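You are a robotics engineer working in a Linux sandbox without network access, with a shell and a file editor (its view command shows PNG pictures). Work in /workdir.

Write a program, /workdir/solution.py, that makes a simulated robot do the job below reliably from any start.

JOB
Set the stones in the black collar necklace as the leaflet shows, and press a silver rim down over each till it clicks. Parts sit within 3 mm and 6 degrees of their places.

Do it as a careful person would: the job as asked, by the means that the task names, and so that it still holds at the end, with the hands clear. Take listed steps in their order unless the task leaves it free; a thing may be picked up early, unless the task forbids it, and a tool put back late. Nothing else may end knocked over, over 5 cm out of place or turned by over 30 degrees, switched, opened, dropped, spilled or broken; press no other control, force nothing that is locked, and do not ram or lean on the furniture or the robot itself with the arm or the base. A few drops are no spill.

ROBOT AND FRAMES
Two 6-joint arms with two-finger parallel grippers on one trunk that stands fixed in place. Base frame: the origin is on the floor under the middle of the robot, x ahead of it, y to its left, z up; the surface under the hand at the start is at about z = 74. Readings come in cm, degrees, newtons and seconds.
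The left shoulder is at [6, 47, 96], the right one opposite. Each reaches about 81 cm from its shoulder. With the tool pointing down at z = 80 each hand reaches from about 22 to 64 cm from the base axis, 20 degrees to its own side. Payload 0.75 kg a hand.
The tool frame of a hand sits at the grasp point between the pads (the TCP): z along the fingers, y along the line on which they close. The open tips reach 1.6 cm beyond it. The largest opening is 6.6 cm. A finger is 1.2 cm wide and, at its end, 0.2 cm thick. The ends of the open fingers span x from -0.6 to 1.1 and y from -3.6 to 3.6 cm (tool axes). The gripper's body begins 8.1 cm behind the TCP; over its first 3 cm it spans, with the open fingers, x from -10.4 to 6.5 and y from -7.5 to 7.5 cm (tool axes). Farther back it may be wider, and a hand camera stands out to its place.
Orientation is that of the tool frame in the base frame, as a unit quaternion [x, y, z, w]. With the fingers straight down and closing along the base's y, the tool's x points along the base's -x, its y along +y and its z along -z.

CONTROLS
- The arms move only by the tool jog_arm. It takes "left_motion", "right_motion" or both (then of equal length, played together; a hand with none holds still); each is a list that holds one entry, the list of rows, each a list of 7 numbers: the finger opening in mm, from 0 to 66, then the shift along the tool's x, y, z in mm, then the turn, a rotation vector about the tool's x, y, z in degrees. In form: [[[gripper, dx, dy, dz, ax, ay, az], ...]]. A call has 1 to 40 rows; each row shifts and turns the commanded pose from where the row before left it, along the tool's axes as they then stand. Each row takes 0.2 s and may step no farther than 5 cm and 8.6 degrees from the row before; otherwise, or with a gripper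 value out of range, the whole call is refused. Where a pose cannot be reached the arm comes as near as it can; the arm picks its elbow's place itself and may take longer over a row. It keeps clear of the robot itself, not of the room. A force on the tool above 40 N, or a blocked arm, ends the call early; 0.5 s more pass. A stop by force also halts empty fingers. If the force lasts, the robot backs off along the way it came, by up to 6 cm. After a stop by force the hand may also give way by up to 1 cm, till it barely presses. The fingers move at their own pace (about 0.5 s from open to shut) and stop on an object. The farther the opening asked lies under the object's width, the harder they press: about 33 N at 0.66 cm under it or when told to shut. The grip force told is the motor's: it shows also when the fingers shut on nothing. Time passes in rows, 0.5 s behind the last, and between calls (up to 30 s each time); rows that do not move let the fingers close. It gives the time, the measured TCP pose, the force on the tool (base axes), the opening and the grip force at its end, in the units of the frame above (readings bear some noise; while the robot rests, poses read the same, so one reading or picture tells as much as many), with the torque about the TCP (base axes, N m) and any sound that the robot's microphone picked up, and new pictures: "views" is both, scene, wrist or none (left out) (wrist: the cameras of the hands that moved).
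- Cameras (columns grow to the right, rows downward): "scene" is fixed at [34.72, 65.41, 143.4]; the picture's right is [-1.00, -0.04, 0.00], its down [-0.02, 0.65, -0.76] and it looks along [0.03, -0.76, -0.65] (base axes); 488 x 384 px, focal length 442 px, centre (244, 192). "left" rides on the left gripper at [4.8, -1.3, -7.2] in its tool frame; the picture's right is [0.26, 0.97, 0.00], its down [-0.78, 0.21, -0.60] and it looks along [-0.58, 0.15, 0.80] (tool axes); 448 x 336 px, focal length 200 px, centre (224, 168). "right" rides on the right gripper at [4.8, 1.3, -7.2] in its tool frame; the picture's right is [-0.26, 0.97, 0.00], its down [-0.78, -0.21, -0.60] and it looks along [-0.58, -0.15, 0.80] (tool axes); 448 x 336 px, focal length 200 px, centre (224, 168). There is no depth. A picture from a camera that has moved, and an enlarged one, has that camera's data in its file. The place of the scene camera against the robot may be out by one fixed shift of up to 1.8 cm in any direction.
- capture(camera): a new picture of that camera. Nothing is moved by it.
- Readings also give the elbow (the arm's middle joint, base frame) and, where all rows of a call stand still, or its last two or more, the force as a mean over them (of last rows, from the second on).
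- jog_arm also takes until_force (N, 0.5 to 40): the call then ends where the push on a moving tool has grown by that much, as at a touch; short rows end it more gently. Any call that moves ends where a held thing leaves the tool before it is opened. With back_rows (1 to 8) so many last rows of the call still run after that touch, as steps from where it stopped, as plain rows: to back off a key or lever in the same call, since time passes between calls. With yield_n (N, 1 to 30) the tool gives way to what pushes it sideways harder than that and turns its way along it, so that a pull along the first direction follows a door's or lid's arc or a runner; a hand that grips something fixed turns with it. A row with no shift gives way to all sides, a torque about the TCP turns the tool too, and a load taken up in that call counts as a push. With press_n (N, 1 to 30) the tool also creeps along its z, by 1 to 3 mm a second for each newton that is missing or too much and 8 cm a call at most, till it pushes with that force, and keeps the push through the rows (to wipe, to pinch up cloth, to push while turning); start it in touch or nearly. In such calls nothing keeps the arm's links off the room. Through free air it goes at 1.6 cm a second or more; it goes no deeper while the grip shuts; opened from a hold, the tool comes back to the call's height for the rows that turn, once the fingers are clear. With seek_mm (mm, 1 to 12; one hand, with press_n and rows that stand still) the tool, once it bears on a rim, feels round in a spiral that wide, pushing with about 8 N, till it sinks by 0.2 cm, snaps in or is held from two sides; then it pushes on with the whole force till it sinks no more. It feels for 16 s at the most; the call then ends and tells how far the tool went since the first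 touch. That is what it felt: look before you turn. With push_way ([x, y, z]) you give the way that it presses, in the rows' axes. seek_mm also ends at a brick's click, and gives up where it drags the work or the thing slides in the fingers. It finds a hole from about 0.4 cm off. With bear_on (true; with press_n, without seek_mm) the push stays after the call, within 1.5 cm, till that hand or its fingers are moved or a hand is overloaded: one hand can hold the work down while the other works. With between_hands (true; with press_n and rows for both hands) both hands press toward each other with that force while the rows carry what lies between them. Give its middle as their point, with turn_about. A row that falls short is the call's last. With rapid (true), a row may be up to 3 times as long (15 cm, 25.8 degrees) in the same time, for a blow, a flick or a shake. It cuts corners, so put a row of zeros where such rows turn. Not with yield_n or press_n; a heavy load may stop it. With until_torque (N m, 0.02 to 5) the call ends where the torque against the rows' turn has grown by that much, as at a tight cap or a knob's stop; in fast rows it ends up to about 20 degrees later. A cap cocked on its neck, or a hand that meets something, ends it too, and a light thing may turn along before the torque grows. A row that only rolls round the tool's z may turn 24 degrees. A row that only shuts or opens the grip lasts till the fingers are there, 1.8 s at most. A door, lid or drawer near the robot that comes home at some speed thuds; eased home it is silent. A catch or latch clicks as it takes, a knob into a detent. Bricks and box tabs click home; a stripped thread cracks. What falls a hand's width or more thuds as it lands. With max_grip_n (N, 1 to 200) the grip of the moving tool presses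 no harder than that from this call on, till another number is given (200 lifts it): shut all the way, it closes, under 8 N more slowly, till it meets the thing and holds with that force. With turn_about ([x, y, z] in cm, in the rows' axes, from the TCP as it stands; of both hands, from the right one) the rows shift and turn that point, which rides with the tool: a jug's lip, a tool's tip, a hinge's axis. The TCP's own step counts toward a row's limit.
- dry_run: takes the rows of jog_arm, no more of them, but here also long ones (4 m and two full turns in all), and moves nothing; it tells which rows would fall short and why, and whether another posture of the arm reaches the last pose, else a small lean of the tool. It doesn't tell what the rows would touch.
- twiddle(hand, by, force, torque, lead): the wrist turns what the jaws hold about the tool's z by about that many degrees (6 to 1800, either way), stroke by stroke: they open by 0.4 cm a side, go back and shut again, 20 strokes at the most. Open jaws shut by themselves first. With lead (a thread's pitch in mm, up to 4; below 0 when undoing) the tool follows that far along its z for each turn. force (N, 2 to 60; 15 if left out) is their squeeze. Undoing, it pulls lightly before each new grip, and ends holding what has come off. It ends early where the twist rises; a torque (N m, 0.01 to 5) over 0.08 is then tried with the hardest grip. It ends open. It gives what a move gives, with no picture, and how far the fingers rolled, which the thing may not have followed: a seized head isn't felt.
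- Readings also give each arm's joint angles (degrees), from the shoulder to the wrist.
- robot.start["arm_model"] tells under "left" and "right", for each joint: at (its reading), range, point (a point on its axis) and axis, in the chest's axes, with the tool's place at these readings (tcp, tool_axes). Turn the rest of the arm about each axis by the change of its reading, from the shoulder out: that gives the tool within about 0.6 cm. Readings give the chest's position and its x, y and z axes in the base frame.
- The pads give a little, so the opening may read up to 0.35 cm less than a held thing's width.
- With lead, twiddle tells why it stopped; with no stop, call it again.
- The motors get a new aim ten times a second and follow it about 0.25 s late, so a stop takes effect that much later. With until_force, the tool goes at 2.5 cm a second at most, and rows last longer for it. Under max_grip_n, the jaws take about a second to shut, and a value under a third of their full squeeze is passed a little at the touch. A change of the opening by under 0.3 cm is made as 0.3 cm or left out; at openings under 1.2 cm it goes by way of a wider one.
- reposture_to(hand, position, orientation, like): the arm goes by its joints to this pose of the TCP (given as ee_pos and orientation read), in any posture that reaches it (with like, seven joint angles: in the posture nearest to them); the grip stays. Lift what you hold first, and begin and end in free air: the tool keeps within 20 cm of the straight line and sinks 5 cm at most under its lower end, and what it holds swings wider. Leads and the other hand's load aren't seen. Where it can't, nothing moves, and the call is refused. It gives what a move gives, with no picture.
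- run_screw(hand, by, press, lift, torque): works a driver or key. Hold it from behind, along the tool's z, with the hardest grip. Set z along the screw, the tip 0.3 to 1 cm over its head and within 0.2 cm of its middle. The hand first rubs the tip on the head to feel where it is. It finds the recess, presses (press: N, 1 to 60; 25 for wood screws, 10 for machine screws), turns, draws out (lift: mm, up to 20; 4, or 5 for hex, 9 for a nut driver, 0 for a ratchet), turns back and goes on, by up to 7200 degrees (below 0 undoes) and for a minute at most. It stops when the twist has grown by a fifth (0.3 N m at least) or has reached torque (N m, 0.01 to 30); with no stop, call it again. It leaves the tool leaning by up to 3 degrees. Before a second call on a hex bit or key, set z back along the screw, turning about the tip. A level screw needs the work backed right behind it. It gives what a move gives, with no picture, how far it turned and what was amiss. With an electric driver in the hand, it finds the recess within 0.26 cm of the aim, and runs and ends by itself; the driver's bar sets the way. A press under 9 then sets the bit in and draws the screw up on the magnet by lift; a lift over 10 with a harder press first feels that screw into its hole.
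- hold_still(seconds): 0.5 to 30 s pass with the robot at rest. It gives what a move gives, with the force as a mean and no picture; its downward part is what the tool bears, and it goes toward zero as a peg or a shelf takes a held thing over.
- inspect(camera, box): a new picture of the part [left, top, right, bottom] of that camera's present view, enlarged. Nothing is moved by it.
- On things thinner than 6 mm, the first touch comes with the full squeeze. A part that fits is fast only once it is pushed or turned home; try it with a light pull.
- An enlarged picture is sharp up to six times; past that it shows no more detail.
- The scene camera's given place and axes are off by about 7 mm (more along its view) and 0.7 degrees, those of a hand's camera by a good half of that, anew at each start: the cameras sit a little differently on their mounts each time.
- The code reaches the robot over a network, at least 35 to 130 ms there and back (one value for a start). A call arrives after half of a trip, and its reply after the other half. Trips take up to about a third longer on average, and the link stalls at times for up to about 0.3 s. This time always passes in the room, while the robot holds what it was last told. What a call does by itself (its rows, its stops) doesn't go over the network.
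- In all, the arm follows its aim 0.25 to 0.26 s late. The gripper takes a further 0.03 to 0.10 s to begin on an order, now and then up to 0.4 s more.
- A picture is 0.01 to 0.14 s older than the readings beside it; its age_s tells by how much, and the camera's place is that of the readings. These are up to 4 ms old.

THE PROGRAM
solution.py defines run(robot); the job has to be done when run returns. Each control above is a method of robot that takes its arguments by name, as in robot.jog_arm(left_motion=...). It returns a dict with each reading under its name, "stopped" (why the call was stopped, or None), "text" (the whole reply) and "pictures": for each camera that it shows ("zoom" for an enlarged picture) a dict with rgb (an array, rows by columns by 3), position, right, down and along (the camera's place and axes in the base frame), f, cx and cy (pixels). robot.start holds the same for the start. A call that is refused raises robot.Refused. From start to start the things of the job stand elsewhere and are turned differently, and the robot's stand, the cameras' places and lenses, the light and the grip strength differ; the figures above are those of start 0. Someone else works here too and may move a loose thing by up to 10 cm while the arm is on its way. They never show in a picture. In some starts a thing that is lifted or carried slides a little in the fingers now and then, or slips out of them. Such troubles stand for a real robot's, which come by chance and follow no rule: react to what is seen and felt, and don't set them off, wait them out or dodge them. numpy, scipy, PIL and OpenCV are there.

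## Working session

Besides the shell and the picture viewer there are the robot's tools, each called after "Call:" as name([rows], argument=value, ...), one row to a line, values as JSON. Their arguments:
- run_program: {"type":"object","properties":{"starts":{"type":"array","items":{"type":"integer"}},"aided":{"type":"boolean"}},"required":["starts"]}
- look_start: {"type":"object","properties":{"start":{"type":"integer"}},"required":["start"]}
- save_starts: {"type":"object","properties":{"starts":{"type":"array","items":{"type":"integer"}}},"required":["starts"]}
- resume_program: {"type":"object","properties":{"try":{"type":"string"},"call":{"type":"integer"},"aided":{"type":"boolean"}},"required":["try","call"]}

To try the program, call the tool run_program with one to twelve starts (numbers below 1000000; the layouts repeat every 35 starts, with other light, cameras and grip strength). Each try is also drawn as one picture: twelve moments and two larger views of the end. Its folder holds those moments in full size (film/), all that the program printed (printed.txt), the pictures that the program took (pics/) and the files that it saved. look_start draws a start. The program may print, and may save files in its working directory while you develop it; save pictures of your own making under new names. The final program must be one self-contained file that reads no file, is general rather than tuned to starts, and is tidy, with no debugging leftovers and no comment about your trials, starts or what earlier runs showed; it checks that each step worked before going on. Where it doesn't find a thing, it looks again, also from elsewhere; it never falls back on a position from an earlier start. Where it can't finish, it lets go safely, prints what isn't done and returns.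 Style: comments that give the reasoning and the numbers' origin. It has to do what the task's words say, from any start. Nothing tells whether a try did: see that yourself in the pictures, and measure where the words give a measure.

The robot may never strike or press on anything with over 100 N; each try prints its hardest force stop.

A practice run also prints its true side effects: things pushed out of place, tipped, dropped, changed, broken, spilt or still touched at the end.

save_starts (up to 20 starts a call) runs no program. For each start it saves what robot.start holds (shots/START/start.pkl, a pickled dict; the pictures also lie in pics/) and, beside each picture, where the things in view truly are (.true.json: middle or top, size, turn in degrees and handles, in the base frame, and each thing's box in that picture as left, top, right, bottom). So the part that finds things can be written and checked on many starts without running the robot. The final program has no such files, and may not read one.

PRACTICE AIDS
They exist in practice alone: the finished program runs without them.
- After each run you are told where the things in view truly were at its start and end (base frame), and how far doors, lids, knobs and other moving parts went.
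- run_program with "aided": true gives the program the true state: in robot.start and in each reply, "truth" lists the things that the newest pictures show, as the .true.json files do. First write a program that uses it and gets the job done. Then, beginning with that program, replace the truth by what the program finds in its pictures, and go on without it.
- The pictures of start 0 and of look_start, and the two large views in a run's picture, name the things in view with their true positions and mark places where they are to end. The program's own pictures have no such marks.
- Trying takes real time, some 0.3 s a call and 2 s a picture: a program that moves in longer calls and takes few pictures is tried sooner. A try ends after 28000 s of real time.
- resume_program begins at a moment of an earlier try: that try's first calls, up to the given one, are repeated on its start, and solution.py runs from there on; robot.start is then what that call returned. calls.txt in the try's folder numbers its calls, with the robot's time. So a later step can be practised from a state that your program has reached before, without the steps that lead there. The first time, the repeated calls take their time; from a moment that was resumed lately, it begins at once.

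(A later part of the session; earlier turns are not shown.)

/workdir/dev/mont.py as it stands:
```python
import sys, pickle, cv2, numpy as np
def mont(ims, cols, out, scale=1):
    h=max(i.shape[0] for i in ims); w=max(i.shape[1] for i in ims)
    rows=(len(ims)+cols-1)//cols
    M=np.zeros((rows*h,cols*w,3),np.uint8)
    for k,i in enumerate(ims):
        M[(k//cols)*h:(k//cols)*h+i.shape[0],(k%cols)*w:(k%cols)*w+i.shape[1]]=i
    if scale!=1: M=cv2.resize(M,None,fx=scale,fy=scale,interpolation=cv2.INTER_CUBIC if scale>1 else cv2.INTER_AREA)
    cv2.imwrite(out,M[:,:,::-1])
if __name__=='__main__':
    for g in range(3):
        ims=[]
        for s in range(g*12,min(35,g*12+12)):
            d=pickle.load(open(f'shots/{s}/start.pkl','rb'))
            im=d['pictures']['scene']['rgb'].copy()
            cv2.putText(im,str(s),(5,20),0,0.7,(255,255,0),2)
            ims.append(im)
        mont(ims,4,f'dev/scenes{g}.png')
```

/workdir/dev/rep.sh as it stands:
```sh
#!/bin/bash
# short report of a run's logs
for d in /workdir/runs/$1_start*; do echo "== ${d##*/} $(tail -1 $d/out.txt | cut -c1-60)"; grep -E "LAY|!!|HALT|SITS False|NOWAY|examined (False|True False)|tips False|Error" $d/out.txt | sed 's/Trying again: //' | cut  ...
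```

Call:
run_program(starts=[110,111,112,113,114,115,116,117,119,120,121,122])

```text
start 110: the program ran to its end; ended at 1049 s after 699 calls; force stops 0; side effects: none; picture: runs/042_start110/film.png
truly, at the start (base frame, cm): large purple stone middle [56.8, 23.6, 75.8], turned -131.0 degrees; medium teal stone middle [41.7, 27.2, 75.7], turned 174.0 degrees; medium teal stone middle [50.7, -7.8, 75.7], turned -24.0 degrees; small red stone middle [50.1, 38.6, 74.6], turned 87.0 degrees; small red stone middle [34.0, 28.8, 74.6], turned -2.0 degrees; tiny blue stone middle [43.6, 14.6, 75.6], turned 116.0 degrees; tiny blue stone middle [35.9, 24.2, 74.5], turned -21.0 degrees; large silver rim middle [53.1, -25.6, 74.4], turned 112.0 degrees; medium silver rim middle [35.5, 9.1, 74.4], turned 77.0 degrees; medium silver rim middle [36.6, 14.8, 74.4], turned -155.0 degrees; small silver rim middle [38.7, -2.5, 74.4], turned 53.0 degrees; small silver rim middle [59.4, -23.6, 75.2], turned -25.0 degrees; tiny silver rim middle [50.3, -16.1, 75.5], turned -22.0 degrees; tiny silver rim middle [26.4, -8.3, 74.4], turned 171.0 degrees; black collar necklace middle [55.2, 5.0, 75.5], turned -90.0 degrees; collar stone board middle [53.5, 5.0, 74.8], turned -90.0 degrees
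truly, at the end (base frame, cm): large purple stone middle [49.2, 5.3, 76.2], turned -149.0 degrees; medium teal stone middle [50.1, 8.8, 76.1], turned 57.0 degrees; medium teal stone middle [49.9, 1.6, 76.1], turned 36.0 degrees; small red stone middle [52.4, 11.4, 76.1], turned -27.0 degrees; small red stone middle [51.9, -1.0, 76.1], turned -146.0 degrees; tiny blue stone middle [54.7, -2.5, 76.0], turned -134.0 degrees; tiny blue stone middle [55.1, 12.7, 76.0], turned -117.0 degrees; large silver rim middle [49.2, 5.3, 75.9], turned 84.0 degrees; medium silver rim middle [49.9, 1.6, 75.9], turned -104.0 degrees; medium silver rim middle [50.1, 8.8, 75.9], turned 34.0 degrees; small silver rim middle [52.4, 11.3, 75.9], turned 79.0 degrees; small silver rim middle [51.9, -1.0, 75.9], turned 121.0 degrees; tiny silver rim middle [54.6, -2.5, 75.9], turned 21.0 degrees; tiny silver rim middle [55.1, 12.7, 75.9], turned -83.0 degrees; black collar necklace middle [55.2, 5.1, 75.5], turned -92.0 degrees; collar stone board middle [53.5, 5.0, 74.8], turned -90.0 degrees

start 111: the program ran to its end; ended at 1170 s after 806 calls; force stops 0; side effects: none; picture: runs/042_start111/film.png
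truly, at the start (base frame, cm): large purple stone middle [55.0, 36.9, 74.7], turned 58.0 degrees; medium teal stone middle [44.2, 42.1, 74.6], turned 144.0 degrees; medium teal stone middle [44.4, 31.8, 75.7], turned 45.0 degrees; small red stone middle [65.4, 29.6, 75.7], turned -67.0 degrees; small red stone middle [55.1, 23.8, 75.7], turned -18.0 degrees; tiny blue stone middle [37.2, 27.7, 74.5], turned -43.0 degrees; tiny blue stone middle [35.5, 13.7, 74.5], turned -119.0 degrees; large silver rim middle [36.1, -1.3, 74.4], turned 92.0 degrees; medium silver rim middle [40.9, -14.1, 75.2], turned -129.0 degrees; medium silver rim middle [61.4, -11.9, 75.5], turned -54.0 degrees; small silver rim middle [47.9, -18.4, 75.5], turned -172.0 degrees; small silver rim middle [47.9, -27.5, 74.4], turned 51.0 degrees; tiny silver rim middle [57.2, 19.6, 75.5], turned 10.0 degrees; tiny silver rim middle [63.2, -19.3, 75.5], turned -36.0 degrees; black collar necklace middle [55.2, 5.0, 75.5], turned -90.0 degrees; collar stone board middle [53.5, 5.0, 74.8], turned -90.0 degrees
truly, at the end (base frame, cm): large purple stone middle [49.1, 4.9, 76.2], turned -110.0 degrees; medium teal stone middle [50.0, 8.5, 76.1], turned -39.0 degrees; medium teal stone middle [50.1, 1.3, 76.1], turned 135.0 degrees; small red stone middle [52.1, 11.1, 76.1], turned -149.0 degrees; small red stone middle [52.2, -1.3, 76.1], turned 35.0 degrees; tiny blue stone middle [54.8, 12.5, 76.0], turned 69.0 degrees; tiny blue stone middle [55.0, -2.6, 76.0], turned -133.0 degrees; large silver rim middle [49.1, 4.9, 75.9], turned 101.0 degrees; medium silver rim middle [50.1, 1.3, 75.9], turned 127.0 degrees; medium silver rim middle [50.0, 8.5, 75.9], turned -138.0 degrees; small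 silver rim middle [52.0, 11.1, 75.9], turned -172.0 degrees; small silver rim middle [52.2, -1.2, 75.9], turned -19.0 degrees; tiny silver rim middle [54.8, 12.6, 75.9], turned -21.0 degrees; tiny silver rim middle [55.0, -2.6, 75.9], turned -32.0 degrees; black collar necklace middle [55.2, 5.0, 75.5], turned -89.0 degrees; collar stone board middle [53.5, 5.0, 74.8], turned -90.0 degrees

start 112: the program ran to its end; ended at 1065 s after 715 calls; force stops 0; side effects: none; picture: runs/042_start112/film.png
truly, at the start (base frame, cm): large purple stone middle [39.9, 26.5, 74.7], turned 131.0 degrees; medium teal stone middle [29.0, 13.1, 74.6], turned -25.0 degrees; medium teal stone middle [54.4, 31.9, 74.6], turned 41.0 degrees; small red stone middle [38.8, -5.2, 74.6], turned -146.0 degrees; small red stone middle [63.9, 16.7, 75.7], turned 74.0 degrees; tiny blue stone middle [63.6, 12.9, 75.6], turned -53.0 degrees; tiny blue stone middle [42.3, 7.1, 75.6], turned 173.0 degrees; large silver rim middle [32.7, -14.1, 74.4], turned -65.0 degrees; medium silver rim middle [41.6, 2.4, 75.5], turned 19.0 degrees; medium silver rim middle [58.9, -35.6, 74.4], turned -23.0 degrees; small silver rim middle [57.5, -19.1, 75.5], turned 35.0 degrees; small silver rim middle [42.4, -24.5, 75.5], turned -17.0 degrees; tiny silver rim middle [63.0, -22.8, 75.5], turned -115.0 degrees; tiny silver rim middle [34.2, 4.6, 74.4], turned -8.0 degrees; medium yellow stone middle [46.0, 18.8, 75.7], turned -90.0 degrees; black collar necklace middle [55.2, 0.0, 75.5], turned -90.0 degrees
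truly, at the end (base frame, cm): large purple stone middle [49.1, 0.1, 76.2], turned -83.0 degrees; medium teal stone middle [50.0, -3.5, 76.1], turned 96.0 degrees; medium teal stone middle [50.0, 3.7, 76.1], turned -68.0 degrees; small red stone middle [52.1, -6.2, 76.1], turned 99.0 degrees; small red stone middle [52.2, 6.2, 76.1], turned 110.0 degrees; tiny blue stone middle [54.9, 7.6, 76.0], turned -56.0 degrees; tiny blue stone middle [54.8, -7.6, 76.0], turned 165.0 degrees; large silver rim middle [49.1, 0.1, 75.9], turned 67.0 degrees; medium silver rim middle [50.0, 3.6, 75.9], turned 22.0 degrees; medium silver rim middle [50.0, -3.5, 75.9], turned 124.0 degrees; small silver rim middle [52.1, 6.2, 75.9], turned -8.0 degrees; small silver rim middle [52.1, -6.1, 75.9], turned 93.0 degrees; tiny silver rim middle [54.8, -7.6, 75.9], turned -94.0 degrees; tiny silver rim middle [54.9, 7.6, 75.9], turned 138.0 degrees; black collar necklace middle [55.2, 0.0, 75.5], turned -90.0 degrees; collar stone board middle [53.5, 0.0, 74.8], turned -90.0 degrees

start 113: the program ran to its end; ended at 955 s after 663 calls; force stops 0; side effects: none; picture: runs/042_start113/film.png
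truly, at the start (base frame, cm): large purple stone middle [53.3, 10.2, 75.8], turned 101.0 degrees; medium teal stone middle [38.7, -5.7, 75.7], turned -1.0 degrees; medium teal stone middle [28.0, 17.1, 74.6], turned -151.0 degrees; small red stone middle [45.7, 31.7, 74.6], turned -41.0 degrees; small red stone middle [30.2, 4.4, 74.6], turned -131.0 degrees; tiny blue stone middle [34.6, 2.5, 74.5], turned 58.0 degrees; tiny blue stone middle [57.5, 20.0, 75.6], turned 152.0 degrees; large silver rim middle [41.2, -18.9, 75.5], turned -78.0 degrees; medium silver rim middle [47.5, -39.7, 74.4], turned 125.0 degrees; medium silver rim middle [35.8, -30.4, 75.2], turned -173.0 degrees; small silver rim middle [53.6, -33.6, 75.2], turned -72.0 degrees; small silver rim middle [39.7, 8.2, 75.5], turned 61.0 degrees; tiny silver rim middle [52.7, -39.4, 74.4], turned 162.0 degrees; tiny silver rim middle [26.8, -11.9, 74.4], turned 133.0 degrees; medium yellow stone middle [41.0, 13.8, 75.7], turned -90.0 degrees; black collar necklace middle [50.2, -5.0, 75.5], turned -90.0 degrees
truly, at the end (base frame, cm): large purple stone middle [44.2, -5.1, 76.2], turned 142.0 degrees; medium teal stone middle [45.1, -8.7, 76.1], turned -8.0 degrees; medium teal stone middle [44.9, -1.6, 76.1], turned -15.0 degrees; small red stone middle [47.0, 1.1, 76.1], turned -135.0 degrees; small red stone middle [47.2, -11.3, 76.1], turned 132.0 degrees; tiny blue stone middle [50.0, -12.7, 76.0], turned 67.0 degrees; tiny blue stone middle [49.7, 2.5, 76.0], turned 55.0 degrees; large silver rim middle [44.1, -5.2, 75.9], turned 104.0 degrees; medium silver rim middle [45.1, -8.7, 75.9], turned 60.0 degrees; medium silver rim middle [44.9, -1.6, 75.9], turned 102.0 degrees; small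 silver rim middle [47.3, -11.3, 75.9], turned -32.0 degrees; small silver rim middle [47.0, 1.1, 75.9], turned -85.0 degrees; tiny silver rim middle [50.0, -12.6, 75.9], turned -100.0 degrees; tiny silver rim middle [49.7, 2.6, 75.9], turned -27.0 degrees; black collar necklace middle [50.2, -5.0, 75.5], turned -89.0 degrees; collar stone board middle [48.5, -5.0, 74.8], turned -90.0 degrees

start 114: the program ran to its end; ended at 1052 s after 704 calls; force stops 0; side effects: none; picture: runs/042_start114/film.png
truly, at the start (base frame, cm): large purple stone middle [56.4, 27.2, 75.8], turned -32.0 degrees; medium teal stone middle [51.0, 30.3, 75.7], turned -73.0 degrees; medium teal stone middle [55.1, 22.0, 75.7], turned -139.0 degrees; small red stone middle [58.0, 40.9, 74.6], turned 88.0 degrees; small red stone middle [53.7, 35.4, 74.6], turned -64.0 degrees; tiny blue stone middle [47.3, 22.5, 75.6], turned 80.0 degrees; tiny blue stone middle [48.9, 38.7, 74.5], turned -170.0 degrees; large silver rim middle [47.3, -23.4, 75.1], turned 117.0 degrees; medium silver rim middle [55.4, -22.7, 75.5], turned -40.0 degrees; medium silver rim middle [61.5, 22.0, 75.5], turned 65.0 degrees; small silver rim middle [45.9, 0.1, 75.2], turned 82.0 degrees; small silver rim middle [40.3, -6.3, 74.4], turned 115.0 degrees; tiny silver rim middle [38.2, -13.7, 74.4], turned 168.0 degrees; tiny silver rim middle [68.0, -17.2, 75.5], turned -35.0 degrees; black collar necklace middle [60.2, 5.0, 75.5], turned -90.0 degrees; collar stone board middle [58.5, 5.0, 74.8], turned -90.0 degrees
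truly, at the end (base frame, cm): large purple stone middle [54.1, 5.1, 76.2], turned 71.0 degrees; medium teal stone middle [55.1, 8.7, 76.1], turned 84.0 degrees; medium teal stone middle [55.0, 1.5, 76.1], turned -46.0 degrees; small red stone middle [57.2, 11.3, 76.1], turned -18.0 degrees; small red stone middle [57.1, -1.1, 76.1], turned 5.0 degrees; tiny blue stone middle [59.8, -2.5, 76.0], turned 59.0 degrees; tiny blue stone middle [59.9, 12.7, 76.0], turned -29.0 degrees; large silver rim middle [54.1, 5.1, 75.9], turned -99.0 degrees; medium silver rim middle [54.9, 1.5, 75.9], turned -102.0 degrees; medium silver rim middle [55.0, 8.7, 75.9], turned -36.0 degrees; small silver rim middle [57.2, 11.3, 75.9], turned -103.0 degrees; small silver rim middle [57.0, -1.1, 75.9], turned 94.0 degrees; tiny silver rim middle [60.0, 12.6, 75.9], turned -116.0 degrees; tiny silver rim middle [59.8, -2.5, 75.9], turned -27.0 degrees; black collar necklace middle [60.2, 5.0, 75.5], turned -91.0 degrees; collar stone board middle [58.5, 5.0, 74.8], turned -90.0 degrees

start 115: the program ran to its end; ended at 936 s after 654 calls; force stops 0; side effects: none; picture: runs/042_start115/film.png
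truly, at the start (base frame, cm): large purple stone middle [52.1, 24.2, 75.8], turned -113.0 degrees; medium teal stone middle [30.4, 18.5, 74.6], turned -73.0 degrees; medium teal stone middle [35.7, 23.6, 75.2], turned 96.0 degrees; small red stone middle [63.9, 22.4, 74.6], turned 11.0 degrees; small red stone middle [45.1, 22.6, 75.7], turned 150.0 degrees; tiny blue stone middle [39.6, 30.1, 75.6], turned 117.0 degrees; tiny blue stone middle [32.1, 13.0, 74.5], turned 98.0 degrees; large silver rim middle [47.3, -26.6, 74.4], turned 174.0 degrees; medium silver rim middle [37.6, 7.5, 75.5], turned -178.0 degrees; medium silver rim middle [46.1, 17.1, 75.5], turned 82.0 degrees; small silver rim middle [30.2, -15.8, 74.4], turned -141.0 degrees; small silver rim middle [37.7, -14.0, 75.5], turned 176.0 degrees; tiny silver rim middle [51.8, -21.4, 75.5], turned 0.0 degrees; tiny silver rim middle [37.0, -5.4, 75.5], turned 167.0 degrees; small green stone middle [54.0, 29.1, 75.7], turned -90.0 degrees; medium yellow stone middle [41.0, 23.8, 75.7], turned -90.0 degrees
truly, at the end (base frame, cm): large purple stone middle [44.1, 4.6, 76.2], turned 160.0 degrees; medium teal stone middle [45.1, 1.1, 76.1], turned 127.0 degrees; medium teal stone middle [44.8, 8.2, 76.1], turned 146.0 degrees; small red stone middle [46.8, 10.9, 76.1], turned -128.0 degrees; small red stone middle [47.4, -1.4, 76.1], turned -122.0 degrees; tiny blue stone middle [49.4, 12.5, 76.0], turned 25.0 degrees; tiny blue stone middle [50.2, -2.7, 76.0], turned -49.0 degrees; large silver rim middle [44.1, 4.6, 75.9], turned 63.0 degrees; medium silver rim middle [45.1, 1.1, 75.9], turned -130.0 degrees; medium silver rim middle [44.8, 8.2, 75.9], turned 71.0 degrees; small silver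 rim middle [47.4, -1.4, 75.9], turned 132.0 degrees; small silver rim middle [46.8, 10.9, 75.9], turned -56.0 degrees; tiny silver rim middle [50.2, -2.7, 75.9], turned -127.0 degrees; tiny silver rim middle [49.5, 12.5, 75.9], turned -104.0 degrees; black collar necklace middle [50.2, 4.9, 75.5], turned -87.0 degrees; collar stone board middle [48.5, 5.0, 74.8], turned -90.0 degrees

start 116: the program ran to its end; ended at 980 s after 667 calls; force stops 0; side effects: none; picture: runs/042_start116/film.png
truly, at the start (base frame, cm): large purple stone middle [44.6, 27.5, 74.7], turned -92.0 degrees; medium teal stone middle [62.9, 16.4, 75.7], turned 60.0 degrees; medium teal stone middle [62.0, 7.9, 75.7], turned 31.0 degrees; small red stone middle [31.8, 2.1, 74.6], turned -167.0 degrees; small red stone middle [42.3, -2.2, 75.7], turned 94.0 degrees; tiny blue stone middle [46.2, 21.2, 75.6], turned 165.0 degrees; tiny blue stone middle [42.2, 19.8, 75.6], turned 137.0 degrees; large silver rim middle [52.2, -33.5, 75.3], turned 37.0 degrees; medium silver rim middle [43.5, 3.5, 75.5], turned -128.0 degrees; medium silver rim middle [51.3, -39.2, 74.4], turned 166.0 degrees; small silver rim middle [57.6, -27.9, 75.5], turned -164.0 degrees; small silver rim middle [34.7, 8.5, 74.4], turned -48.0 degrees; tiny silver rim middle [31.9, -10.7, 74.4], turned 123.0 degrees; tiny silver rim middle [37.9, -30.3, 74.4], turned 110.0 degrees; black collar necklace middle [55.2, -5.0, 75.5], turned -90.0 degrees; collar stone board middle [53.5, -5.0, 74.8], turned -90.0 degrees
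truly, at the end (base frame, cm): large purple stone middle [49.1, -5.2, 76.2], turned -7.0 degrees; medium teal stone middle [49.9, -1.6, 76.1], turned -20.0 degrees; medium teal stone middle [50.1, -8.8, 76.1], turned -13.0 degrees; small red stone middle [52.0, 1.1, 76.1], turned -68.0 degrees; small red stone middle [52.3, -11.3, 76.1], turned 17.0 degrees; tiny blue stone middle [54.6, 2.6, 76.0], turned 14.0 degrees; tiny blue stone middle [55.1, -12.6, 76.0], turned 142.0 degrees; large silver rim middle [49.1, -5.2, 75.9], turned 150.0 degrees; medium silver rim middle [49.9, -1.6, 75.9], turned -84.0 degrees; medium silver rim middle [50.1, -8.7, 75.9], turned 23.0 degrees; small silver rim middle [52.3, -11.3, 75.9], turned -158.0 degrees; small silver rim middle [51.9, 1.1, 75.9], turned -114.0 degrees; tiny silver rim middle [54.6, 2.6, 75.9], turned -147.0 degrees; tiny silver rim middle [55.1, -12.6, 75.9], turned -156.0 degrees; black collar necklace middle [55.2, -5.0, 75.5], turned -88.0 degrees; medium yellow stone middle [46.0, 13.8, 75.7], turned -90.0 degrees

start 117: the program ran to its end; ended at 1707 s after 1099 calls; force stops 1, the hardest at 40 N; side effects: none; picture: runs/042_start117/film.png
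truly, at the start (base frame, cm): large purple stone middle [55.2, 15.7, 75.8], turned 96.0 degrees; medium teal stone middle [42.0, -7.9, 75.7], turned 142.0 degrees; medium teal stone middle [60.0, 12.3, 75.7], turned 25.0 degrees; small red stone middle [63.5, 16.3, 75.7], turned 10.0 degrees; small red stone middle [28.4, 13.6, 74.6], turned 108.0 degrees; tiny blue stone middle [39.3, 8.3, 74.5], turned -61.0 degrees; tiny blue stone middle [42.6, 32.6, 74.5], turned -79.0 degrees; large silver rim middle [44.2, -20.3, 75.5], turned 27.0 degrees; medium silver rim middle [47.7, -28.5, 75.3], turned -8.0 degrees; medium silver rim middle [63.3, -23.3, 75.5], turned -70.0 degrees; small silver rim middle [36.0, -15.2, 74.4], turned 0.0 degrees; small silver rim middle [40.9, 3.5, 75.2], turned -128.0 degrees; tiny silver rim middle [45.8, -14.6, 75.5], turned -157.0 degrees; tiny silver rim middle [39.0, -3.6, 74.4], turned -133.0 degrees; medium yellow stone middle [46.0, 18.8, 75.7], turned -90.0 degrees; small green stone middle [59.0, 24.1, 75.7], turned -90.0 degrees
truly, at the end (base frame, cm): large purple stone middle [49.1, 2.5, 76.3], turned 45.0 degrees; medium teal stone middle [48.9, -1.2, 76.3], turned -178.0 degrees; medium teal stone middle [51.0, 5.7, 76.2], turned 8.0 degrees; small red stone middle [53.8, 7.6, 76.2], turned -65.0 degrees; tiny blue stone middle [32.0, 4.2, 74.8], turned 164.0 degrees; tiny blue stone middle [68.8, 5.0, 74.8], turned 7.0 degrees; medium silver rim middle [51.0, 5.7, 76.0], turned 20.0 degrees; small silver rim middle [50.2, -4.3, 76.2], turned -115.0 degrees; small silver rim middle [53.8, 7.6, 76.1], turned -55.0 degrees; tiny silver rim middle [45.8, -14.6, 75.5], turned -157.0 degrees; tiny silver rim middle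 [55.9, -9.5, 75.5], turned -58.0 degrees; collar stone board middle [53.5, 0.0, 74.8], turned -90.0 degrees; black collar necklace middle [55.0, 0.7, 75.8], turned -107.0 degrees; collar leaflet middle [80.2, 1.1, 87.3], turned -89.0 degrees; small green stone middle [59.0, 24.1, 75.7], turned -90.0 degrees; medium yellow stone middle [46.0, 18.8, 75.7], turned -90.0 degrees
abort

start 119: the program ran to its end; ended at 908 s after 633 calls; force stops 0; side effects: none; picture: runs/042_start119/film.png
truly, at the start (base frame, cm): large purple stone middle [44.9, 29.4, 74.7], turned -132.0 degrees; medium teal stone middle [40.3, 24.6, 75.7], turned 155.0 degrees; medium teal stone middle [30.7, 19.7, 74.6], turned 117.0 degrees; small red stone middle [39.7, 33.5, 74.6], turned -149.0 degrees; small red stone middle [27.7, 4.2, 74.6], turned -134.0 degrees; tiny blue stone middle [59.2, 17.9, 75.6], turned 3.0 degrees; tiny blue stone middle [25.6, 13.7, 74.5], turned -43.0 degrees; large silver rim middle [35.6, -14.1, 75.1], turned -89.0 degrees; medium silver rim middle [37.5, -1.9, 75.5], turned -65.0 degrees; medium silver rim middle [45.0, -25.9, 75.5], turned 165.0 degrees; small silver rim middle [47.3, -15.6, 75.5], turned 88.0 degrees; small silver rim middle [59.0, -23.1, 75.5], turned -39.0 degrees; tiny silver rim middle [38.3, -7.1, 75.5], turned 70.0 degrees; tiny silver rim middle [42.6, -32.6, 74.4], turned -160.0 degrees; medium yellow stone middle [41.0, 18.8, 75.7], turned -90.0 degrees; black collar necklace middle [50.2, 0.0, 75.5], turned -90.0 degrees
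truly, at the end (base frame, cm): large purple stone middle [44.1, -0.1, 76.2], turned -123.0 degrees; medium teal stone middle [44.9, 3.5, 76.1], turned 51.0 degrees; medium teal stone middle [45.0, -3.6, 76.1], turned -137.0 degrees; small red stone middle [47.0, 6.1, 76.1], turned -73.0 degrees; small red stone middle [47.2, -6.2, 76.1], turned -14.0 degrees; tiny blue stone middle [49.8, 7.6, 76.0], turned -4.0 degrees; tiny blue stone middle [49.9, -7.6, 76.0], turned -76.0 degrees; large silver rim middle [44.1, -0.1, 75.9], turned 106.0 degrees; medium silver rim middle [44.9, 3.5, 75.9], turned -59.0 degrees; medium silver rim middle [45.0, -3.7, 75.9], turned 13.0 degrees; small silver rim middle [47.0, 6.1, 75.9], turned 166.0 degrees; small silver rim middle [47.2, -6.2, 75.9], turned 54.0 degrees; tiny silver rim middle [49.8, 7.6, 75.9], turned 146.0 degrees; tiny silver rim middle [49.9, -7.6, 75.9], turned 116.0 degrees; black collar necklace middle [50.2, 0.0, 75.5], turned -89.0 degrees; collar stone board middle [48.5, 0.0, 74.8], turned -90.0 degrees

start 120: the program ran to its end; ended at 1175 s after 795 calls; force stops 0; side effects: none; picture: runs/042_start120/film.png
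truly, at the start (base frame, cm): large purple stone middle [51.0, 36.3, 74.7], turned 21.0 degrees; medium teal stone middle [33.9, 32.2, 74.6], turned -153.0 degrees; medium teal stone middle [58.4, 18.5, 75.7], turned 96.0 degrees; small red stone middle [40.9, 17.5, 75.7], turned -78.0 degrees; small red stone middle [42.5, 34.9, 74.6], turned 84.0 degrees; tiny blue stone middle [52.2, 24.8, 75.6], turned -76.0 degrees; tiny blue stone middle [52.8, 21.3, 75.6], turned 45.0 degrees; large silver rim middle [29.5, 13.5, 74.4], turned 45.0 degrees; medium silver rim middle [36.1, 12.3, 75.3], turned 51.0 degrees; medium silver rim middle [40.8, -21.6, 75.5], turned -69.0 degrees; small silver rim middle [29.2, -1.9, 74.4], turned 7.0 degrees; small silver rim middle [46.0, -8.5, 75.5], turned 130.0 degrees; tiny silver rim middle [53.6, 16.8, 75.5], turned 77.0 degrees; tiny silver rim middle [48.8, -15.0, 75.5], turned 49.0 degrees; black collar necklace middle [50.2, 5.0, 75.5], turned -90.0 degrees; collar stone board middle [48.5, 5.0, 74.8], turned -90.0 degrees
truly, at the end (base frame, cm): large purple stone middle [44.2, 5.2, 76.2], turned -94.0 degrees; medium teal stone middle [45.1, 8.8, 76.1], turned 113.0 degrees; medium teal stone middle [44.9, 1.6, 76.1], turned 72.0 degrees; small red stone middle [46.9, -1.0, 76.1], turned 72.0 degrees; small red stone middle [47.3, 11.3, 76.1], turned 4.0 degrees; tiny blue stone middle [50.1, 12.6, 76.0], turned -163.0 degrees; tiny blue stone middle [49.7, -2.6, 76.0], turned 111.0 degrees; large silver rim middle [44.2, 5.2, 75.9], turned 154.0 degrees; medium silver rim middle [45.1, 8.8, 75.9], turned -91.0 degrees; medium silver rim middle [44.9, 1.6, 75.9], turned -148.0 degrees; small silver rim middle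 [47.3, 11.3, 75.9], turned 29.0 degrees; small silver rim middle [47.0, -1.1, 75.9], turned 137.0 degrees; tiny silver rim middle [50.1, 12.6, 75.9], turned 171.0 degrees; tiny silver rim middle [49.6, -2.5, 75.9], turned 108.0 degrees; black collar necklace middle [50.2, 5.0, 75.5], turned -92.0 degrees; collar stone board middle [48.5, 5.0, 74.8], turned -90.0 degrees

start 121: the program ran to its end; ended at 950 s after 703 calls; force stops 0; side effects: none; picture: runs/042_start121/film.png
truly, at the start (base frame, cm): large purple stone middle [33.4, 9.7, 74.7], turned 162.0 degrees; medium teal stone middle [32.1, 16.5, 74.6], turned 8.0 degrees; medium teal stone middle [59.4, -19.8, 75.7], turned 101.0 degrees; small red stone middle [37.7, 19.7, 75.7], turned 149.0 degrees; small red stone middle [25.7, 14.9, 74.6], turned -109.0 degrees; tiny blue stone middle [59.3, 11.2, 75.6], turned -94.0 degrees; tiny blue stone middle [50.6, 18.7, 75.6], turned -90.0 degrees; large silver rim middle [40.1, -37.3, 74.4], turned -89.0 degrees; medium silver rim middle [35.9, -12.6, 75.2], turned 78.0 degrees; medium silver rim middle [36.0, -3.3, 75.3], turned -22.0 degrees; small silver rim middle [34.3, -24.8, 74.4], turned -75.0 degrees; small silver rim middle [58.8, -35.7, 74.4], turned 76.0 degrees; tiny silver rim middle [49.7, -17.6, 75.5], turned -164.0 degrees; tiny silver rim middle [54.3, -17.8, 75.5], turned 34.0 degrees; medium yellow stone middle [41.0, 13.8, 75.7], turned -90.0 degrees; black collar necklace middle [50.2, -5.0, 75.5], turned -90.0 degrees
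truly, at the end (base frame, cm): large purple stone middle [31.9, -7.2, 75.4], turned -106.0 degrees; medium teal stone middle [33.8, -4.1, 75.7], turned 86.0 degrees; medium teal stone middle [31.6, -10.8, 75.3], turned 34.0 degrees; small red stone middle [36.6, -2.3, 76.1], turned -106.0 degrees; small red stone middle [32.7, -14.0, 75.5], turned 99.0 degrees; tiny blue stone middle [34.9, -16.2, 75.8], turned 6.0 degrees; tiny blue stone middle [39.6, -1.8, 76.6], turned -162.0 degrees; large silver rim middle [31.9, -7.2, 75.2], turned 124.0 degrees; medium silver rim middle [31.6, -10.9, 75.2], turned -172.0 degrees; medium silver rim middle [33.8, -4.1, 75.5], turned -131.0 degrees; small silver rim middle [36.6, -2.3, 76.0], turned 106.0 degrees; small silver rim middle [32.8, -14.0, 75.3], turned -36.0 degrees; tiny silver rim middle [39.7, -1.8, 76.5], turned 102.0 degrees; tiny silver rim middle [34.9, -16.2, 75.7], turned 23.0 degrees; black collar necklace middle [37.7, -9.1, 75.7], turned -108.0 degrees; collar stone board middle [48.5, -5.0, 74.8], turned -90.0 degrees
Not done: 1 x medium teal stone.
Not done: 1 x small red stone.
Not done: 2 x tiny blue stone.

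start 122: the program ran to its end; ended at 1057 s after 713 calls; force stops 0; side effects: none; picture: runs/042_start122/film.png
truly, at the start (base frame, cm): large purple stone middle [42.2, -5.6, 75.8], turned 176.0 degrees; medium teal stone middle [45.4, 21.6, 75.7], turned 141.0 degrees; medium teal stone middle [41.6, 8.6, 75.7], turned 89.0 degrees; small red stone middle [32.1, 15.9, 74.6], turned 64.0 degrees; small red stone middle [63.4, 6.4, 75.7], turned 17.0 degrees; tiny blue stone middle [52.7, 22.9, 75.6], turned 38.0 degrees; tiny blue stone middle [59.9, 6.6, 75.6], turned -127.0 degrees; large silver rim middle [35.1, -10.6, 74.4], turned 77.0 degrees; medium silver rim middle [57.7, -28.8, 75.5], turned -47.0 degrees; medium silver rim middle [51.9, -40.4, 74.4], turned 27.0 degrees; small silver rim middle [63.6, -19.4, 75.5], turned -117.0 degrees; small silver rim middle [36.5, 7.8, 74.4], turned -164.0 degrees; tiny silver rim middle [33.7, -16.9, 74.4], turned -135.0 degrees; tiny silver rim middle [44.6, -32.5, 75.5], turned -24.0 degrees; medium yellow stone middle [46.0, 13.8, 75.7], turned -90.0 degrees; black collar necklace middle [55.2, -5.0, 75.5], turned -90.0 degrees
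truly, at the end (base frame, cm): large purple stone middle [49.1, -5.0, 76.2], turned -79.0 degrees; medium teal stone middle [50.0, -1.4, 76.1], turned -27.0 degrees; medium teal stone middle [49.9, -8.6, 76.1], turned 18.0 degrees; small red stone middle [52.2, 1.2, 76.1], turned -82.0 degrees; small red stone middle [52.1, -11.2, 76.1], turned 76.0 degrees; tiny blue stone middle [54.9, 2.6, 76.0], turned -88.0 degrees; tiny blue stone middle [54.8, -12.5, 76.0], turned 22.0 degrees; large silver rim middle [49.1, -5.0, 75.9], turned -139.0 degrees; medium silver rim middle [50.0, -1.4, 75.9], turned 89.0 degrees; medium silver rim middle [50.0, -8.6, 75.9], turned -159.0 degrees; small silver rim middle [52.1, -11.2, 75.9], turned -171.0 degrees; small silver rim middle [52.1, 1.2, 75.9], turned 169.0 degrees; tiny silver rim middle [54.9, 2.6, 75.9], turned -17.0 degrees; tiny silver rim middle [54.8, -12.6, 75.9], turned -171.0 degrees; black collar necklace middle [55.2, -5.0, 75.5], turned -90.0 degrees; collar stone board middle [53.5, -5.0, 74.8], turned -90.0 degrees
```

```bash
cd /workdir/dev; ./rep.sh 042 120 | head -120
```

```text
== 042_start110 1049 END
 769   LAY [ 54.  -32.   74.5] tilt 0 lean 27 cost 14.5
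 962 examined True False large rim [ 41.9 -20.7  76.9] T76 
== 042_start111 1169 END
 112 !! the large purple stone isn't where it was.
 117 examined False False large purple stone [55.3 37.1 74.6] T0 
 158   SITS False large purple stone 
 234   SITS False medium teal stone 
 505   LAY [30.    0.   74.71] tilt -10 lean 26 cost 16.4
 713   LAY [30.    0.   74.45] tilt 0 lean -10 cost 15.0
 829   LAY [32.    4.   74.45] tilt 0 lean 21 cost 14.2
 954   LAY [34.   16.   74.45] tilt 0 lean 27 cost 14.7
1063 examined True False tiny rim [ 63.5 -19.5  75.5] T0 
1096   LAY [ 46.   -32.    74.45] tilt 0 lean 33 cost 14.5
== 042_start112 1064 END
 226 !! the medium teal stone isn't where it was.
 232 examined False False medium teal stone [30.  13.  74.6] T0 
 355   LAY [ 50.   -20.    76.06] tilt 93 lean -53 cost 29.8
 400   LAY [ 50.  -20.   75.6] tilt 0 lean -55 cost 15.2
== 042_start113  955 END
 720   LAY [44.   32.   74.52] tilt 0 lean 26 cost 14.7
== 042_start114 1052 END
 464   LAY [30.    0.   74.49] tilt 0 lean -9 cost 15.1
== 042_start115  936 END
== 042_start116  980 END
 167   SITS False large purple stone 
 264   SITS False medium teal stone 
 383   LAY [30.   0.  74.5] tilt 0 lean -6 cost 15.0
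== 042_start117 1707 ABORT
 397   LAY [34.   18.   74.84] tilt 93 lean -46 cost 30.0
 441   LAY [28.    0.   74.53] tilt 0 lean -52 cost 16.3
 663 examined False False medium rim [ 63.3 -23.9  76.1] T20 
 936   LAY [ 36.   -18.    75.25] tilt 93 lean -51 cost 29.7
 971 examined True False tiny rim [ 35.9 -18.1  75.2] T90 
1010   LAY [ 34.   -16.    74.53] tilt 0 lean -54 cost 14.6
1104   press tips False 3:z-0.24,xy0.21,F20/4 10:z-0.32,xy0.32,F14/12 16:z-0.36,xy0.43,F11/19 21:z-0.41,xy0.43,F14/26 25
1104 !! the collar isn't where it was.
1127   HALT stopped in row 4 (right hand): the force on the tool passed its limit at 40 N (the reading [-4.8 -4.   3.6] 
1131   press tips False 3:z-0.01,xy0.01,F10/11 10:z-0.95,xy0.65,F9/16 16:z-1.06,xy0.82,F8/26 21:z-1.11,xy0.99,F7/32 
1131   SITS False tiny rim 
1133   SITS False tiny rim 
1133 !! the tiny rim doesn't sit right.
1142 examined True False tiny rim [52.5 -6.9 76. ] T14 
1150 examined True False large rim [50.7 -7.1 76.1] T59 
1159 examined False False tiny rim [ 41.8 -10.9  75.5] T2 
1172 !! MAKE ROOM tiny rim [ 55.9 -10.   75.7] T180
1188 examined False False small rim [50.7 -5.1 76.1] T120 
1194   SITS False tiny blue stone 
1196   SITS False tiny blue stone 
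1196 !! the tiny blue stone doesn't sit right.
1200   SITS False tiny blue stone 
1201   SITS False tiny blue stone 
1201 !! the tiny blue stone doesn't sit right.
1220 examined False False tiny blue stone [52.4 -6.9 76.1] T0 
1239 examined False False tiny blue stone [56.8  7.8 76.1] T0 
1263 !! MAKE ROOM tiny blue stone [68.9  4.8 74.8] T89
1263 !! there is no way to take the tiny blue stone.
1269 !! MAKE ROOM tiny blue stone [68.9  4.8 74.8] T89
1269 !! there is no way to take the tiny blue stone.
1275 !! MAKE ROOM tiny blue stone [68.9  4.7 74.8] T89
1275 !! there is no way to take the tiny blue stone.
1281 !! MAKE ROOM tiny blue stone [68.9  4.8 74.8] T89
1281 !! there is no way to take the tiny blue stone.
1449 !! MAKE ROOM tiny blue stone [68.9  4.8 74.8] T89
1455 examined True False small rim [70.8  8.8 75.3] T135 
1455 !! there is no way to take the tiny blue stone.
1462 !! MAKE ROOM tiny blue stone [68.9  4.7 74.8] T89
1467 examined True False medium rim [71.2  7.4 75.4] T46 
1467 !! there is no way to take the tiny blue stone.
1475 !! MAKE ROOM tiny blue stone [68.9  4.8 74.8] T89
1480 examined False False large rim [70.   6.5 75.6] T47 
1480 !! MAKE ROOM tiny blue stone [68.9  4.8 74.8] T89
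1480 !! there is no way to take the tiny blue stone.
1664   LAY [32.    4.   74.84] tilt 93 lean -18 cost 29.4
1686 !! MAKE ROOM tiny blue stone [68.9  4.7 74.8] T89
1686 !! there is no way to take the tiny blue stone.
1693 !! MAKE ROOM tiny blue stone [68.9  4.8 74.8] T89
1693 !! there is no way to take the tiny blue stone.
1699 !! MAKE ROOM tiny blue stone [68.8  4.8 74.8] T89
1699 !! there is no way to take the tiny blue stone.
1705 !! MAKE ROOM tiny blue stone [68.9  4.7 74.8] T90
1705 !! there is no way to take the tiny blue stone.
== 042_start119  908 END
 272 !! the small red stone isn't where it was.
 277 examined False False small red stone [27.8  4.1 74.5] T0 
== 042_start120 1175 END
 170   LAY [46.   28.   76.17] tilt 93 lean -51 cost 30.0
 215   LAY [46.   28.   75.56] tilt 0 lean -53 cost 15.3
 333   LAY [46.   28.   76.02] tilt 93 lean -54 cost 30.0
 377   LAY [46.   28.   75.56] tilt 0 lean -54 cost 15.3
 728   LAY [ 44.   -30.    74.46] tilt 0 lean 27 cost 14.4
 861   LAY [30.    2.   74.46] tilt 0 lean -0 cost 14.4
== 042_start121  950 END
 358   LAY [28.    0.   74.42] tilt 0 lean 30 cost 15.6
 895   SITS False tiny rim 
 899 !! the collar isn't where it was.
 912 !! the collar is not to be seen.
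 918 !! the collar isn't where it was.
 928   SITS False small red stone 
 930   SITS False small red stone 
 930 !! the small red stone doesn't sit right.
 934   SITS False tiny blue stone 
 936   SITS False tiny blue stone 
 936 !! the tiny blue stone doesn't sit right.
 940   SITS False tiny blue stone 
 942   SITS False tiny blue stone 
 942 !! the tiny blue stone doesn't sit right.
 945   SITS False medium teal stone 
 946   SITS False medium teal stone 
 946 !! the medium teal stone doesn't sit right.
 950 !! Not done: 1 x medium teal stone.
 950 !! Not done: 1 x small red stone.
 950 !! Not done: 2 x tiny blue stone.
== 042_start122 1057 END
 374   LAY [30.    0.   74.56] tilt -10 lean 28 cost 16.4
 465   LAY [30.    0.   74.42] tilt 0 lean 32 cost 15.4
 988   SITS False tiny rim 
```

```bash
cd /workdir; tail -45 runs/042_start121/out.txt | cut -c1-230
```

```text
 897    collar 0.28/140.6 [ 0.59  0.63 -0.03]
 899    collar 0.26/58.0 [0.53 0.49 0.01]
 899 !! Trying again: the collar isn't where it was.
 904 no collar #226
 906 no collar #227
 910 no collar #228
 912 no collar #229
 912 !! Trying again: the collar is not to be seen.
 918    collar 0.32/60.3 [0.55 0.55 0.04]
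 918 !! Trying again: the collar isn't where it was.
 926    collar 0.60/54.0 [-0.11 -0.07 -0.19]
 926    colour 0.14 small red stone #230
 926   SITS True small red stone 
 928    collar 0.56/75.6 [-0.04 -0.11 -0.16]
 928    colour 0.26 small red stone #231
 928   SITS False small red stone 
 930    collar 0.52/72.3 [ 0.   -0.03 -0.16]
 930    colour 0.29 small red stone #232
 930   SITS False small red stone 
 930 !! Trying again: the small red stone doesn't sit right.
 934    collar 0.62/45.2 [0.03 0.08 0.02]
 934    colour 0.18 tiny blue stone #233
 934   SITS False tiny blue stone 
 936    collar 0.58/43.8 [-0.    0.01  0.08]
 936    colour 0.17 tiny blue stone #234
 936   SITS False tiny blue stone 
 936 !! Trying again: the tiny blue stone doesn't sit right.
 940    collar 0.54/60.4 [ 0.02 -0.07 -0.13]
 940    colour inf tiny blue stone #235
 940   SITS False tiny blue stone 
 942    collar 0.46/61.0 [ 0.09 -0.02 -0.12]
 942    colour inf tiny blue stone #236
 942   SITS False tiny blue stone 
 942 !! Trying again: the tiny blue stone doesn't sit right.
 945    collar 0.55/66.1 [-0.11  0.06 -0.13]
 945    colour 0.22 medium teal stone #237
 945   SITS False medium teal stone 
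 946    collar 0.54/66.9 [-0.04 -0.05 -0.04]
 946    colour 0.24 medium teal stone #238
 946   SITS False medium teal stone 
 946 !! Trying again: the medium teal stone doesn't sit right.
 950 !! Not done: 1 x medium teal stone.
 950 !! Not done: 1 x small red stone.
 950 !! Not done: 2 x tiny blue stone.
 950 END
```

```bash
cd /workdir; grep -n "" runs/042_start121/out.txt | awk '$2>=840 && $2<=899' | cut -c1-250; echo; grep -n "" runs/042_start117/out.txt | awk '($1 ~ /:10[5-9][0-9]$/) || ($1 ~ /:11[0-3][0-9]$/)' | cut -c1-280
```

```text
375: 840   refit take #214 0.72/18.7 [-0.01 -0.05  0.22] 0.5
376: 841   refit take #215 0.67/18.7 [-0.02 -0.02 -0.05] 1.1
377: 845   took w -0.06 off pad [0.06 0.   0.11] tipgap 0.31
378: 848   refit lift #216 0.65/15.5 [ 0.02 -0.08  0.12] 2.4
379: 848   lifted #217 0.65/15.5 0.65/15.8 0.02 1 tipgap 0.15
380: 858    over #218 0.71/15.5 0.73/15.7 0.01 1 collar 0.73/21.7 [-0.2   0.22  3.17]
381: 860    over #219 0.70/15.3 0.73/15.4 0.09 2 collar 0.70/23.2 [-0.03 -0.12  2.12]
382: 862    over #220 0.70/15.3 0.76/15.2 0.14 2 collar 0.73/22.7 [0.01 0.02 0.68]
383: 877   press grip False 3:z-0.23,xy0.05,F8/8 7:z-0.24,xy0.08,F1/13 3:z-0.24,xy0.08,F1/8 
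384: 877    collar 0.74/27.7 [ 0.12 -0.13  0.01]
385: 877   refit sits #221 0.70/18.6 [ 0.08 -0.07  0.2 ] 2.0
386: 877   SITS True tiny rim 
387: 877 STEP call 637
388: 877 PRESS tiny rim cup 73.95 right lean 33 cost 2.2
389: 879    over #222 collar 0.73/28.1 [-0.21 -0.14  2.95]
390: 880    over #223 collar 0.73/28.1 [-0.06 -0.13  1.79]
391: 882    over #224 collar 0.73/27.5 [0.02 0.09 1.57]
392: 895   press tips True 3:z-0.09,xy0.03,F3/9 10:z-0.14,xy0.16,F13/15 16:z-0.38,xy0.49,F18/21 SNAP 
393: 895    collar 0.50/20.3 [-0.59 -0.53 -0.03]
394: 895   refit sits #225 0.42/13.7 [ 0.49  0.38 -0.13] 1.4
395: 895   SITS False tiny rim 
396: 897    collar 0.28/140.6 [ 0.59  0.63 -0.03]
397: 899    collar 0.26/58.0 [0.53 0.49 0.01]
398: 899 !! Trying again: the collar isn't where it was.

413:1052   refit take #232 0.67/18.7 [-0.06 -0.11  0.14] 0.7
414:1054   refit take #233 0.73/18.7 [ 0.    0.02 -0.02] 0.5
415:1060   took w -0.09 off pad [0.07 0.   0.18] tipgap 0.38
416:1063   refit lift #234 0.58/14.9 [-0.04  0.07  0.22] 0.1
417:1063   lifted #235 0.60/14.9 0.59/14.6 0.03 0 tipgap 0.16
418:1067    over #236 0.73/14.8 0.71/14.7 0.07 1 collar 0.82/19.5 [-0.06 -0.17  3.65]
419:1068    over #237 0.77/14.6 0.78/14.7 0.09 1 collar 0.83/19.3 [-0.23 -0.1   1.49]
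420:1070    over #238 0.78/14.7 0.78/14.9 0.07 1 collar 0.84/19.0 [0.01 0.02 0.97]
421:1084   press grip False 3:z-0.05,xy0.02,F6/7 7:z-0.10,xy0.08,F8/12 3:z-0.08,xy0.10,F14/10 
422:1084    collar 0.86/31.4 [-0.15  0.12  0.02]
423:1084   refit sits #239 0.74/18.4 [ 0.02 -0.    0.22] 2.0
424:1084   SITS True tiny rim 
425:1084 STEP call 711
426:1084 PRESS tiny rim cup -73.95 right lean 21 cost 1.4
427:1086    over #240 collar 0.74/27.3 [-0.01  0.08  3.81]
428:1087    over #241 collar 0.80/26.2 [-0.12  0.05  2.19]
429:1089    over #242 collar 0.80/24.9 [ 0.03 -0.01  1.51]
430:1104   press tips False 3:z-0.24,xy0.21,F20/4 10:z-0.32,xy0.32,F14/12 16:z-0.36,xy0.43,F11/19 21:z-0.41,xy0.43,F14/26 25:z-0.42,xy0.42,F9/29 28:z-0.43,xy0.44,F20/32 
431:1104    collar 0.36/27.8 [-0.21 -0.73 -0.2 ]
432:1104 !! Trying again: the collar isn't where it was.
433:1108 STEP call 731
434:1108 PRESS tiny rim cup -73.95 right lean 27 cost 2.4
435:1112    over #243 collar 0.66/34.6 [-0.01  0.45  4.47]
436:1114    over #244 collar 0.63/29.6 [-0.22 -0.04  2.17]
437:1115    over #245 collar 0.63/29.9 [0.07 0.25 1.46]
438:1117    over #246 collar 0.58/29.6 [0.   0.08 1.74]
439:1118    over #247 collar 0.58/28.6 [0.02 0.03 1.52]
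440:1127   HALT stopped in row 4 (right hand): the force on the tool passed its limit at 40 N (the reading [-4.8 -4.   3.6] heard None [51.3  -8.04 77.33]
441:1131   press tips False 3:z-0.01,xy0.01,F10/11 10:z-0.95,xy0.65,F9/16 16:z-1.06,xy0.82,F8/26 21:z-1.11,xy0.99,F7/32 
442:1131    collar 0.73/10.7 [0.25 0.6  0.06]
443:1131   refit sits #248 0.45/14.8 [-0.07 -0.23  0.06] 2.0
444:1131    NOT FRAMED
445:1131   SITS False tiny rim 
446:1133    collar 0.53/46.7 [-0.05 -0.04  0.31]
447:1133   refit sits #249 0.45/19.9 [ 0.17 -0.19 -0.08] 2.0
448:1133    NOT FRAMED
449:1133   SITS False tiny rim 
450:1133 !! Trying again: the tiny rim doesn't sit right.
451:1134 STEP call 754
```

View /workdir/runs/042_start121/film.png

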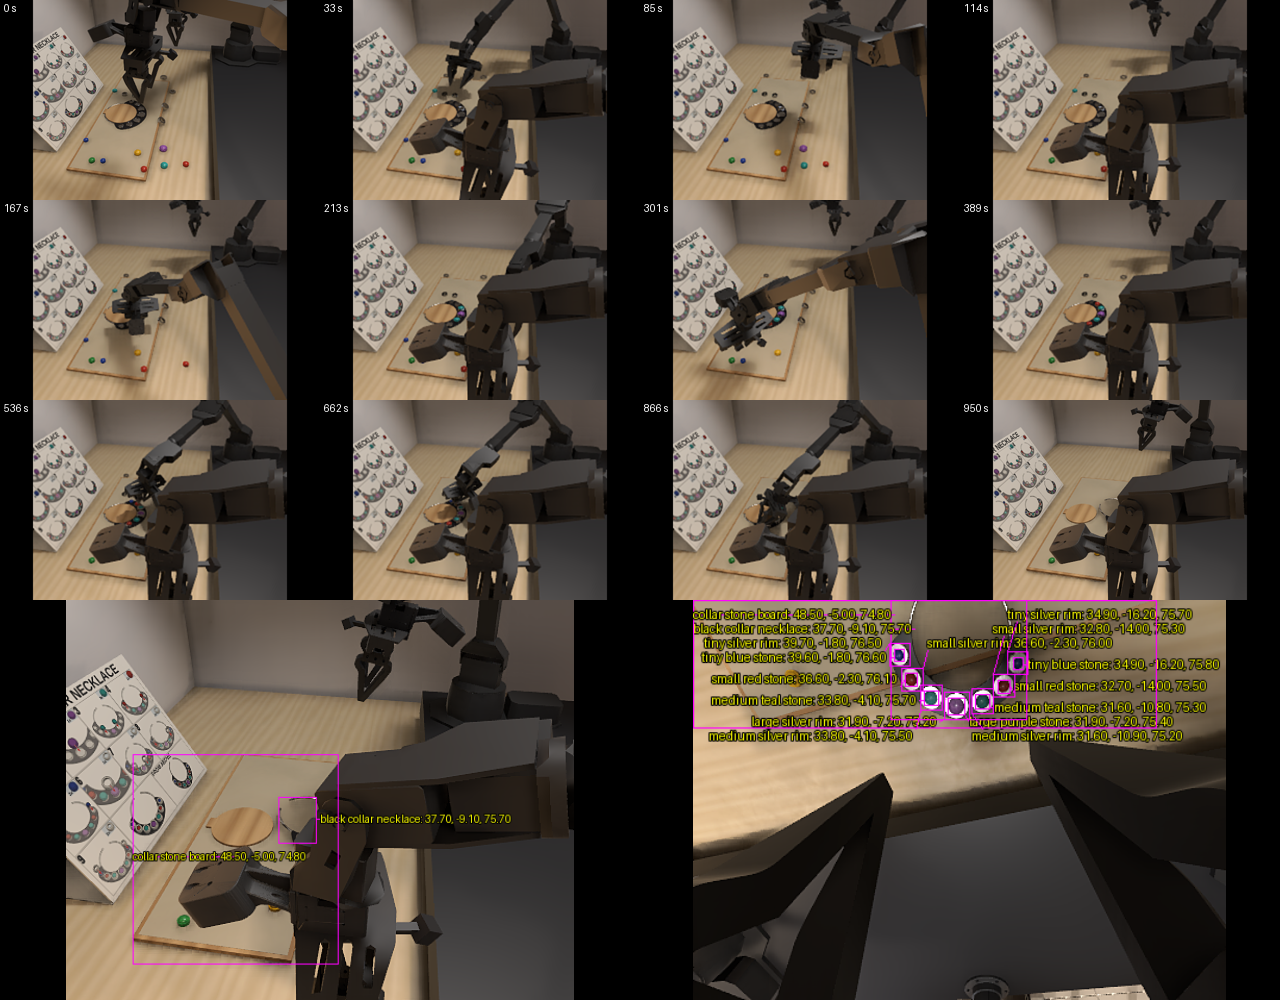

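```bash
cd /workdir; cat dev/show.py | head -30; tail -32 runs/042_start121/calls.txt | head -5; grep -n "" runs/042_start121/calls.txt | sed -n '638,668p' | cut -c1-200; ls runs/042_start121/pics | tail -40 | tr '\n' ' '
```

```text
import sys
from vis import *
from mont import mont
# show.py run half cols ids...   (half=0: whole picture; negative: no overlay)
ims=[]; half=float(sys.argv[2]); L=load(sys.argv[1])
for a in sys.argv[4:]:
    if '_' in a: L=load(a); continue
    e=L[int(a)]
    for i,pp in enumerate(e['pics']):
        p=unpack(pp); outs=[]; pt=e.get('pt')
        if 'fit' in e: outs=[K[e['kind']].outline(e['fit'],p.pose[0])]; pt=grip_point(e['fit'])
        if 'best' in e: outs=[K[e['best'][0]].outline(e['best'][1][i],p.pose[0])]; pt=grip_point(e['best'][1][i])
        s=3 if half else 1; im=draw(p,outs if half>=0 else [],s)
        if half: im=around(im,p,pt,abs(half),s)
        cv2.putText(im,a+e['tag'],(3,14),0,.5,(255,255,0),1); ims.append(im)
mont(ims,int(sys.argv[3]),'m.png',1)
672 920.1 s jog_arm
673 922.8 s jog_arm
674 922.8 s inspect
675 926.3 s jog_arm
676 926.3 s inspect
638:638 878.6 s jog_arm
639:639 878.6 s inspect
640:640 880.3 s jog_arm
641:641 880.3 s inspect
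642:642 881.5 s jog_arm
643:643 881.5 s inspect
644:644 882.9 s jog_arm
645:645 884.5 s jog_arm
646:646 886.0 s jog_arm
647:647 887.5 s jog_arm
648:648 888.7 s jog_arm
649:649 889.8 s jog_arm
650:650 891.4 s jog_arm
651:651 893.1 s jog_arm
652:652 894.9 s jog_arm
653:653 894.9 s inspect
654:654 897.1 s jog_arm
655:655 897.1 s inspect
656:656 898.9 s jog_arm
657:657 898.9 s inspect
658:658 899.0 s inspect
659:659 901.0 s jog_arm
660:660 903.6 s jog_arm
661:661 903.7 s inspect
662:662 906.4 s jog_arm
663:663 906.4 s inspect
664:664 909.8 s jog_arm
665:665 909.8 s inspect
666:666 912.5 s jog_arm
667:667 912.5 s inspect
668:668 915.0 s jog_arm
714_zoom.json 714_zoom.png 717_zoom.json 717_zoom.png 720_zoom.json 720_zoom.png 721_zoom.json 721_zoom.png 724_zoom.json 724_zoom.png 726_zoom.json 726_zoom.png 727_zoom.json 727_zoom.png 729_zoom.json 729_zoom.png 730_zoom.json 730_zoom.png 732_zoom.json 732_zoom.png 735_zoom.json 735_zoom.png 736_zoom.json 736_zoom.png 738_zoom.json 738_zoom.png 741_zoom.json 741_zoom.png 742_zoom.json 742_zoom.png 744_zoom.json 744_zoom.png 747_zoom.json 747_zoom.png 748_zoom.json 748_zoom.png 750_zoom.json 750_zoom.png 753_zoom.json 753_zoom.png 
```

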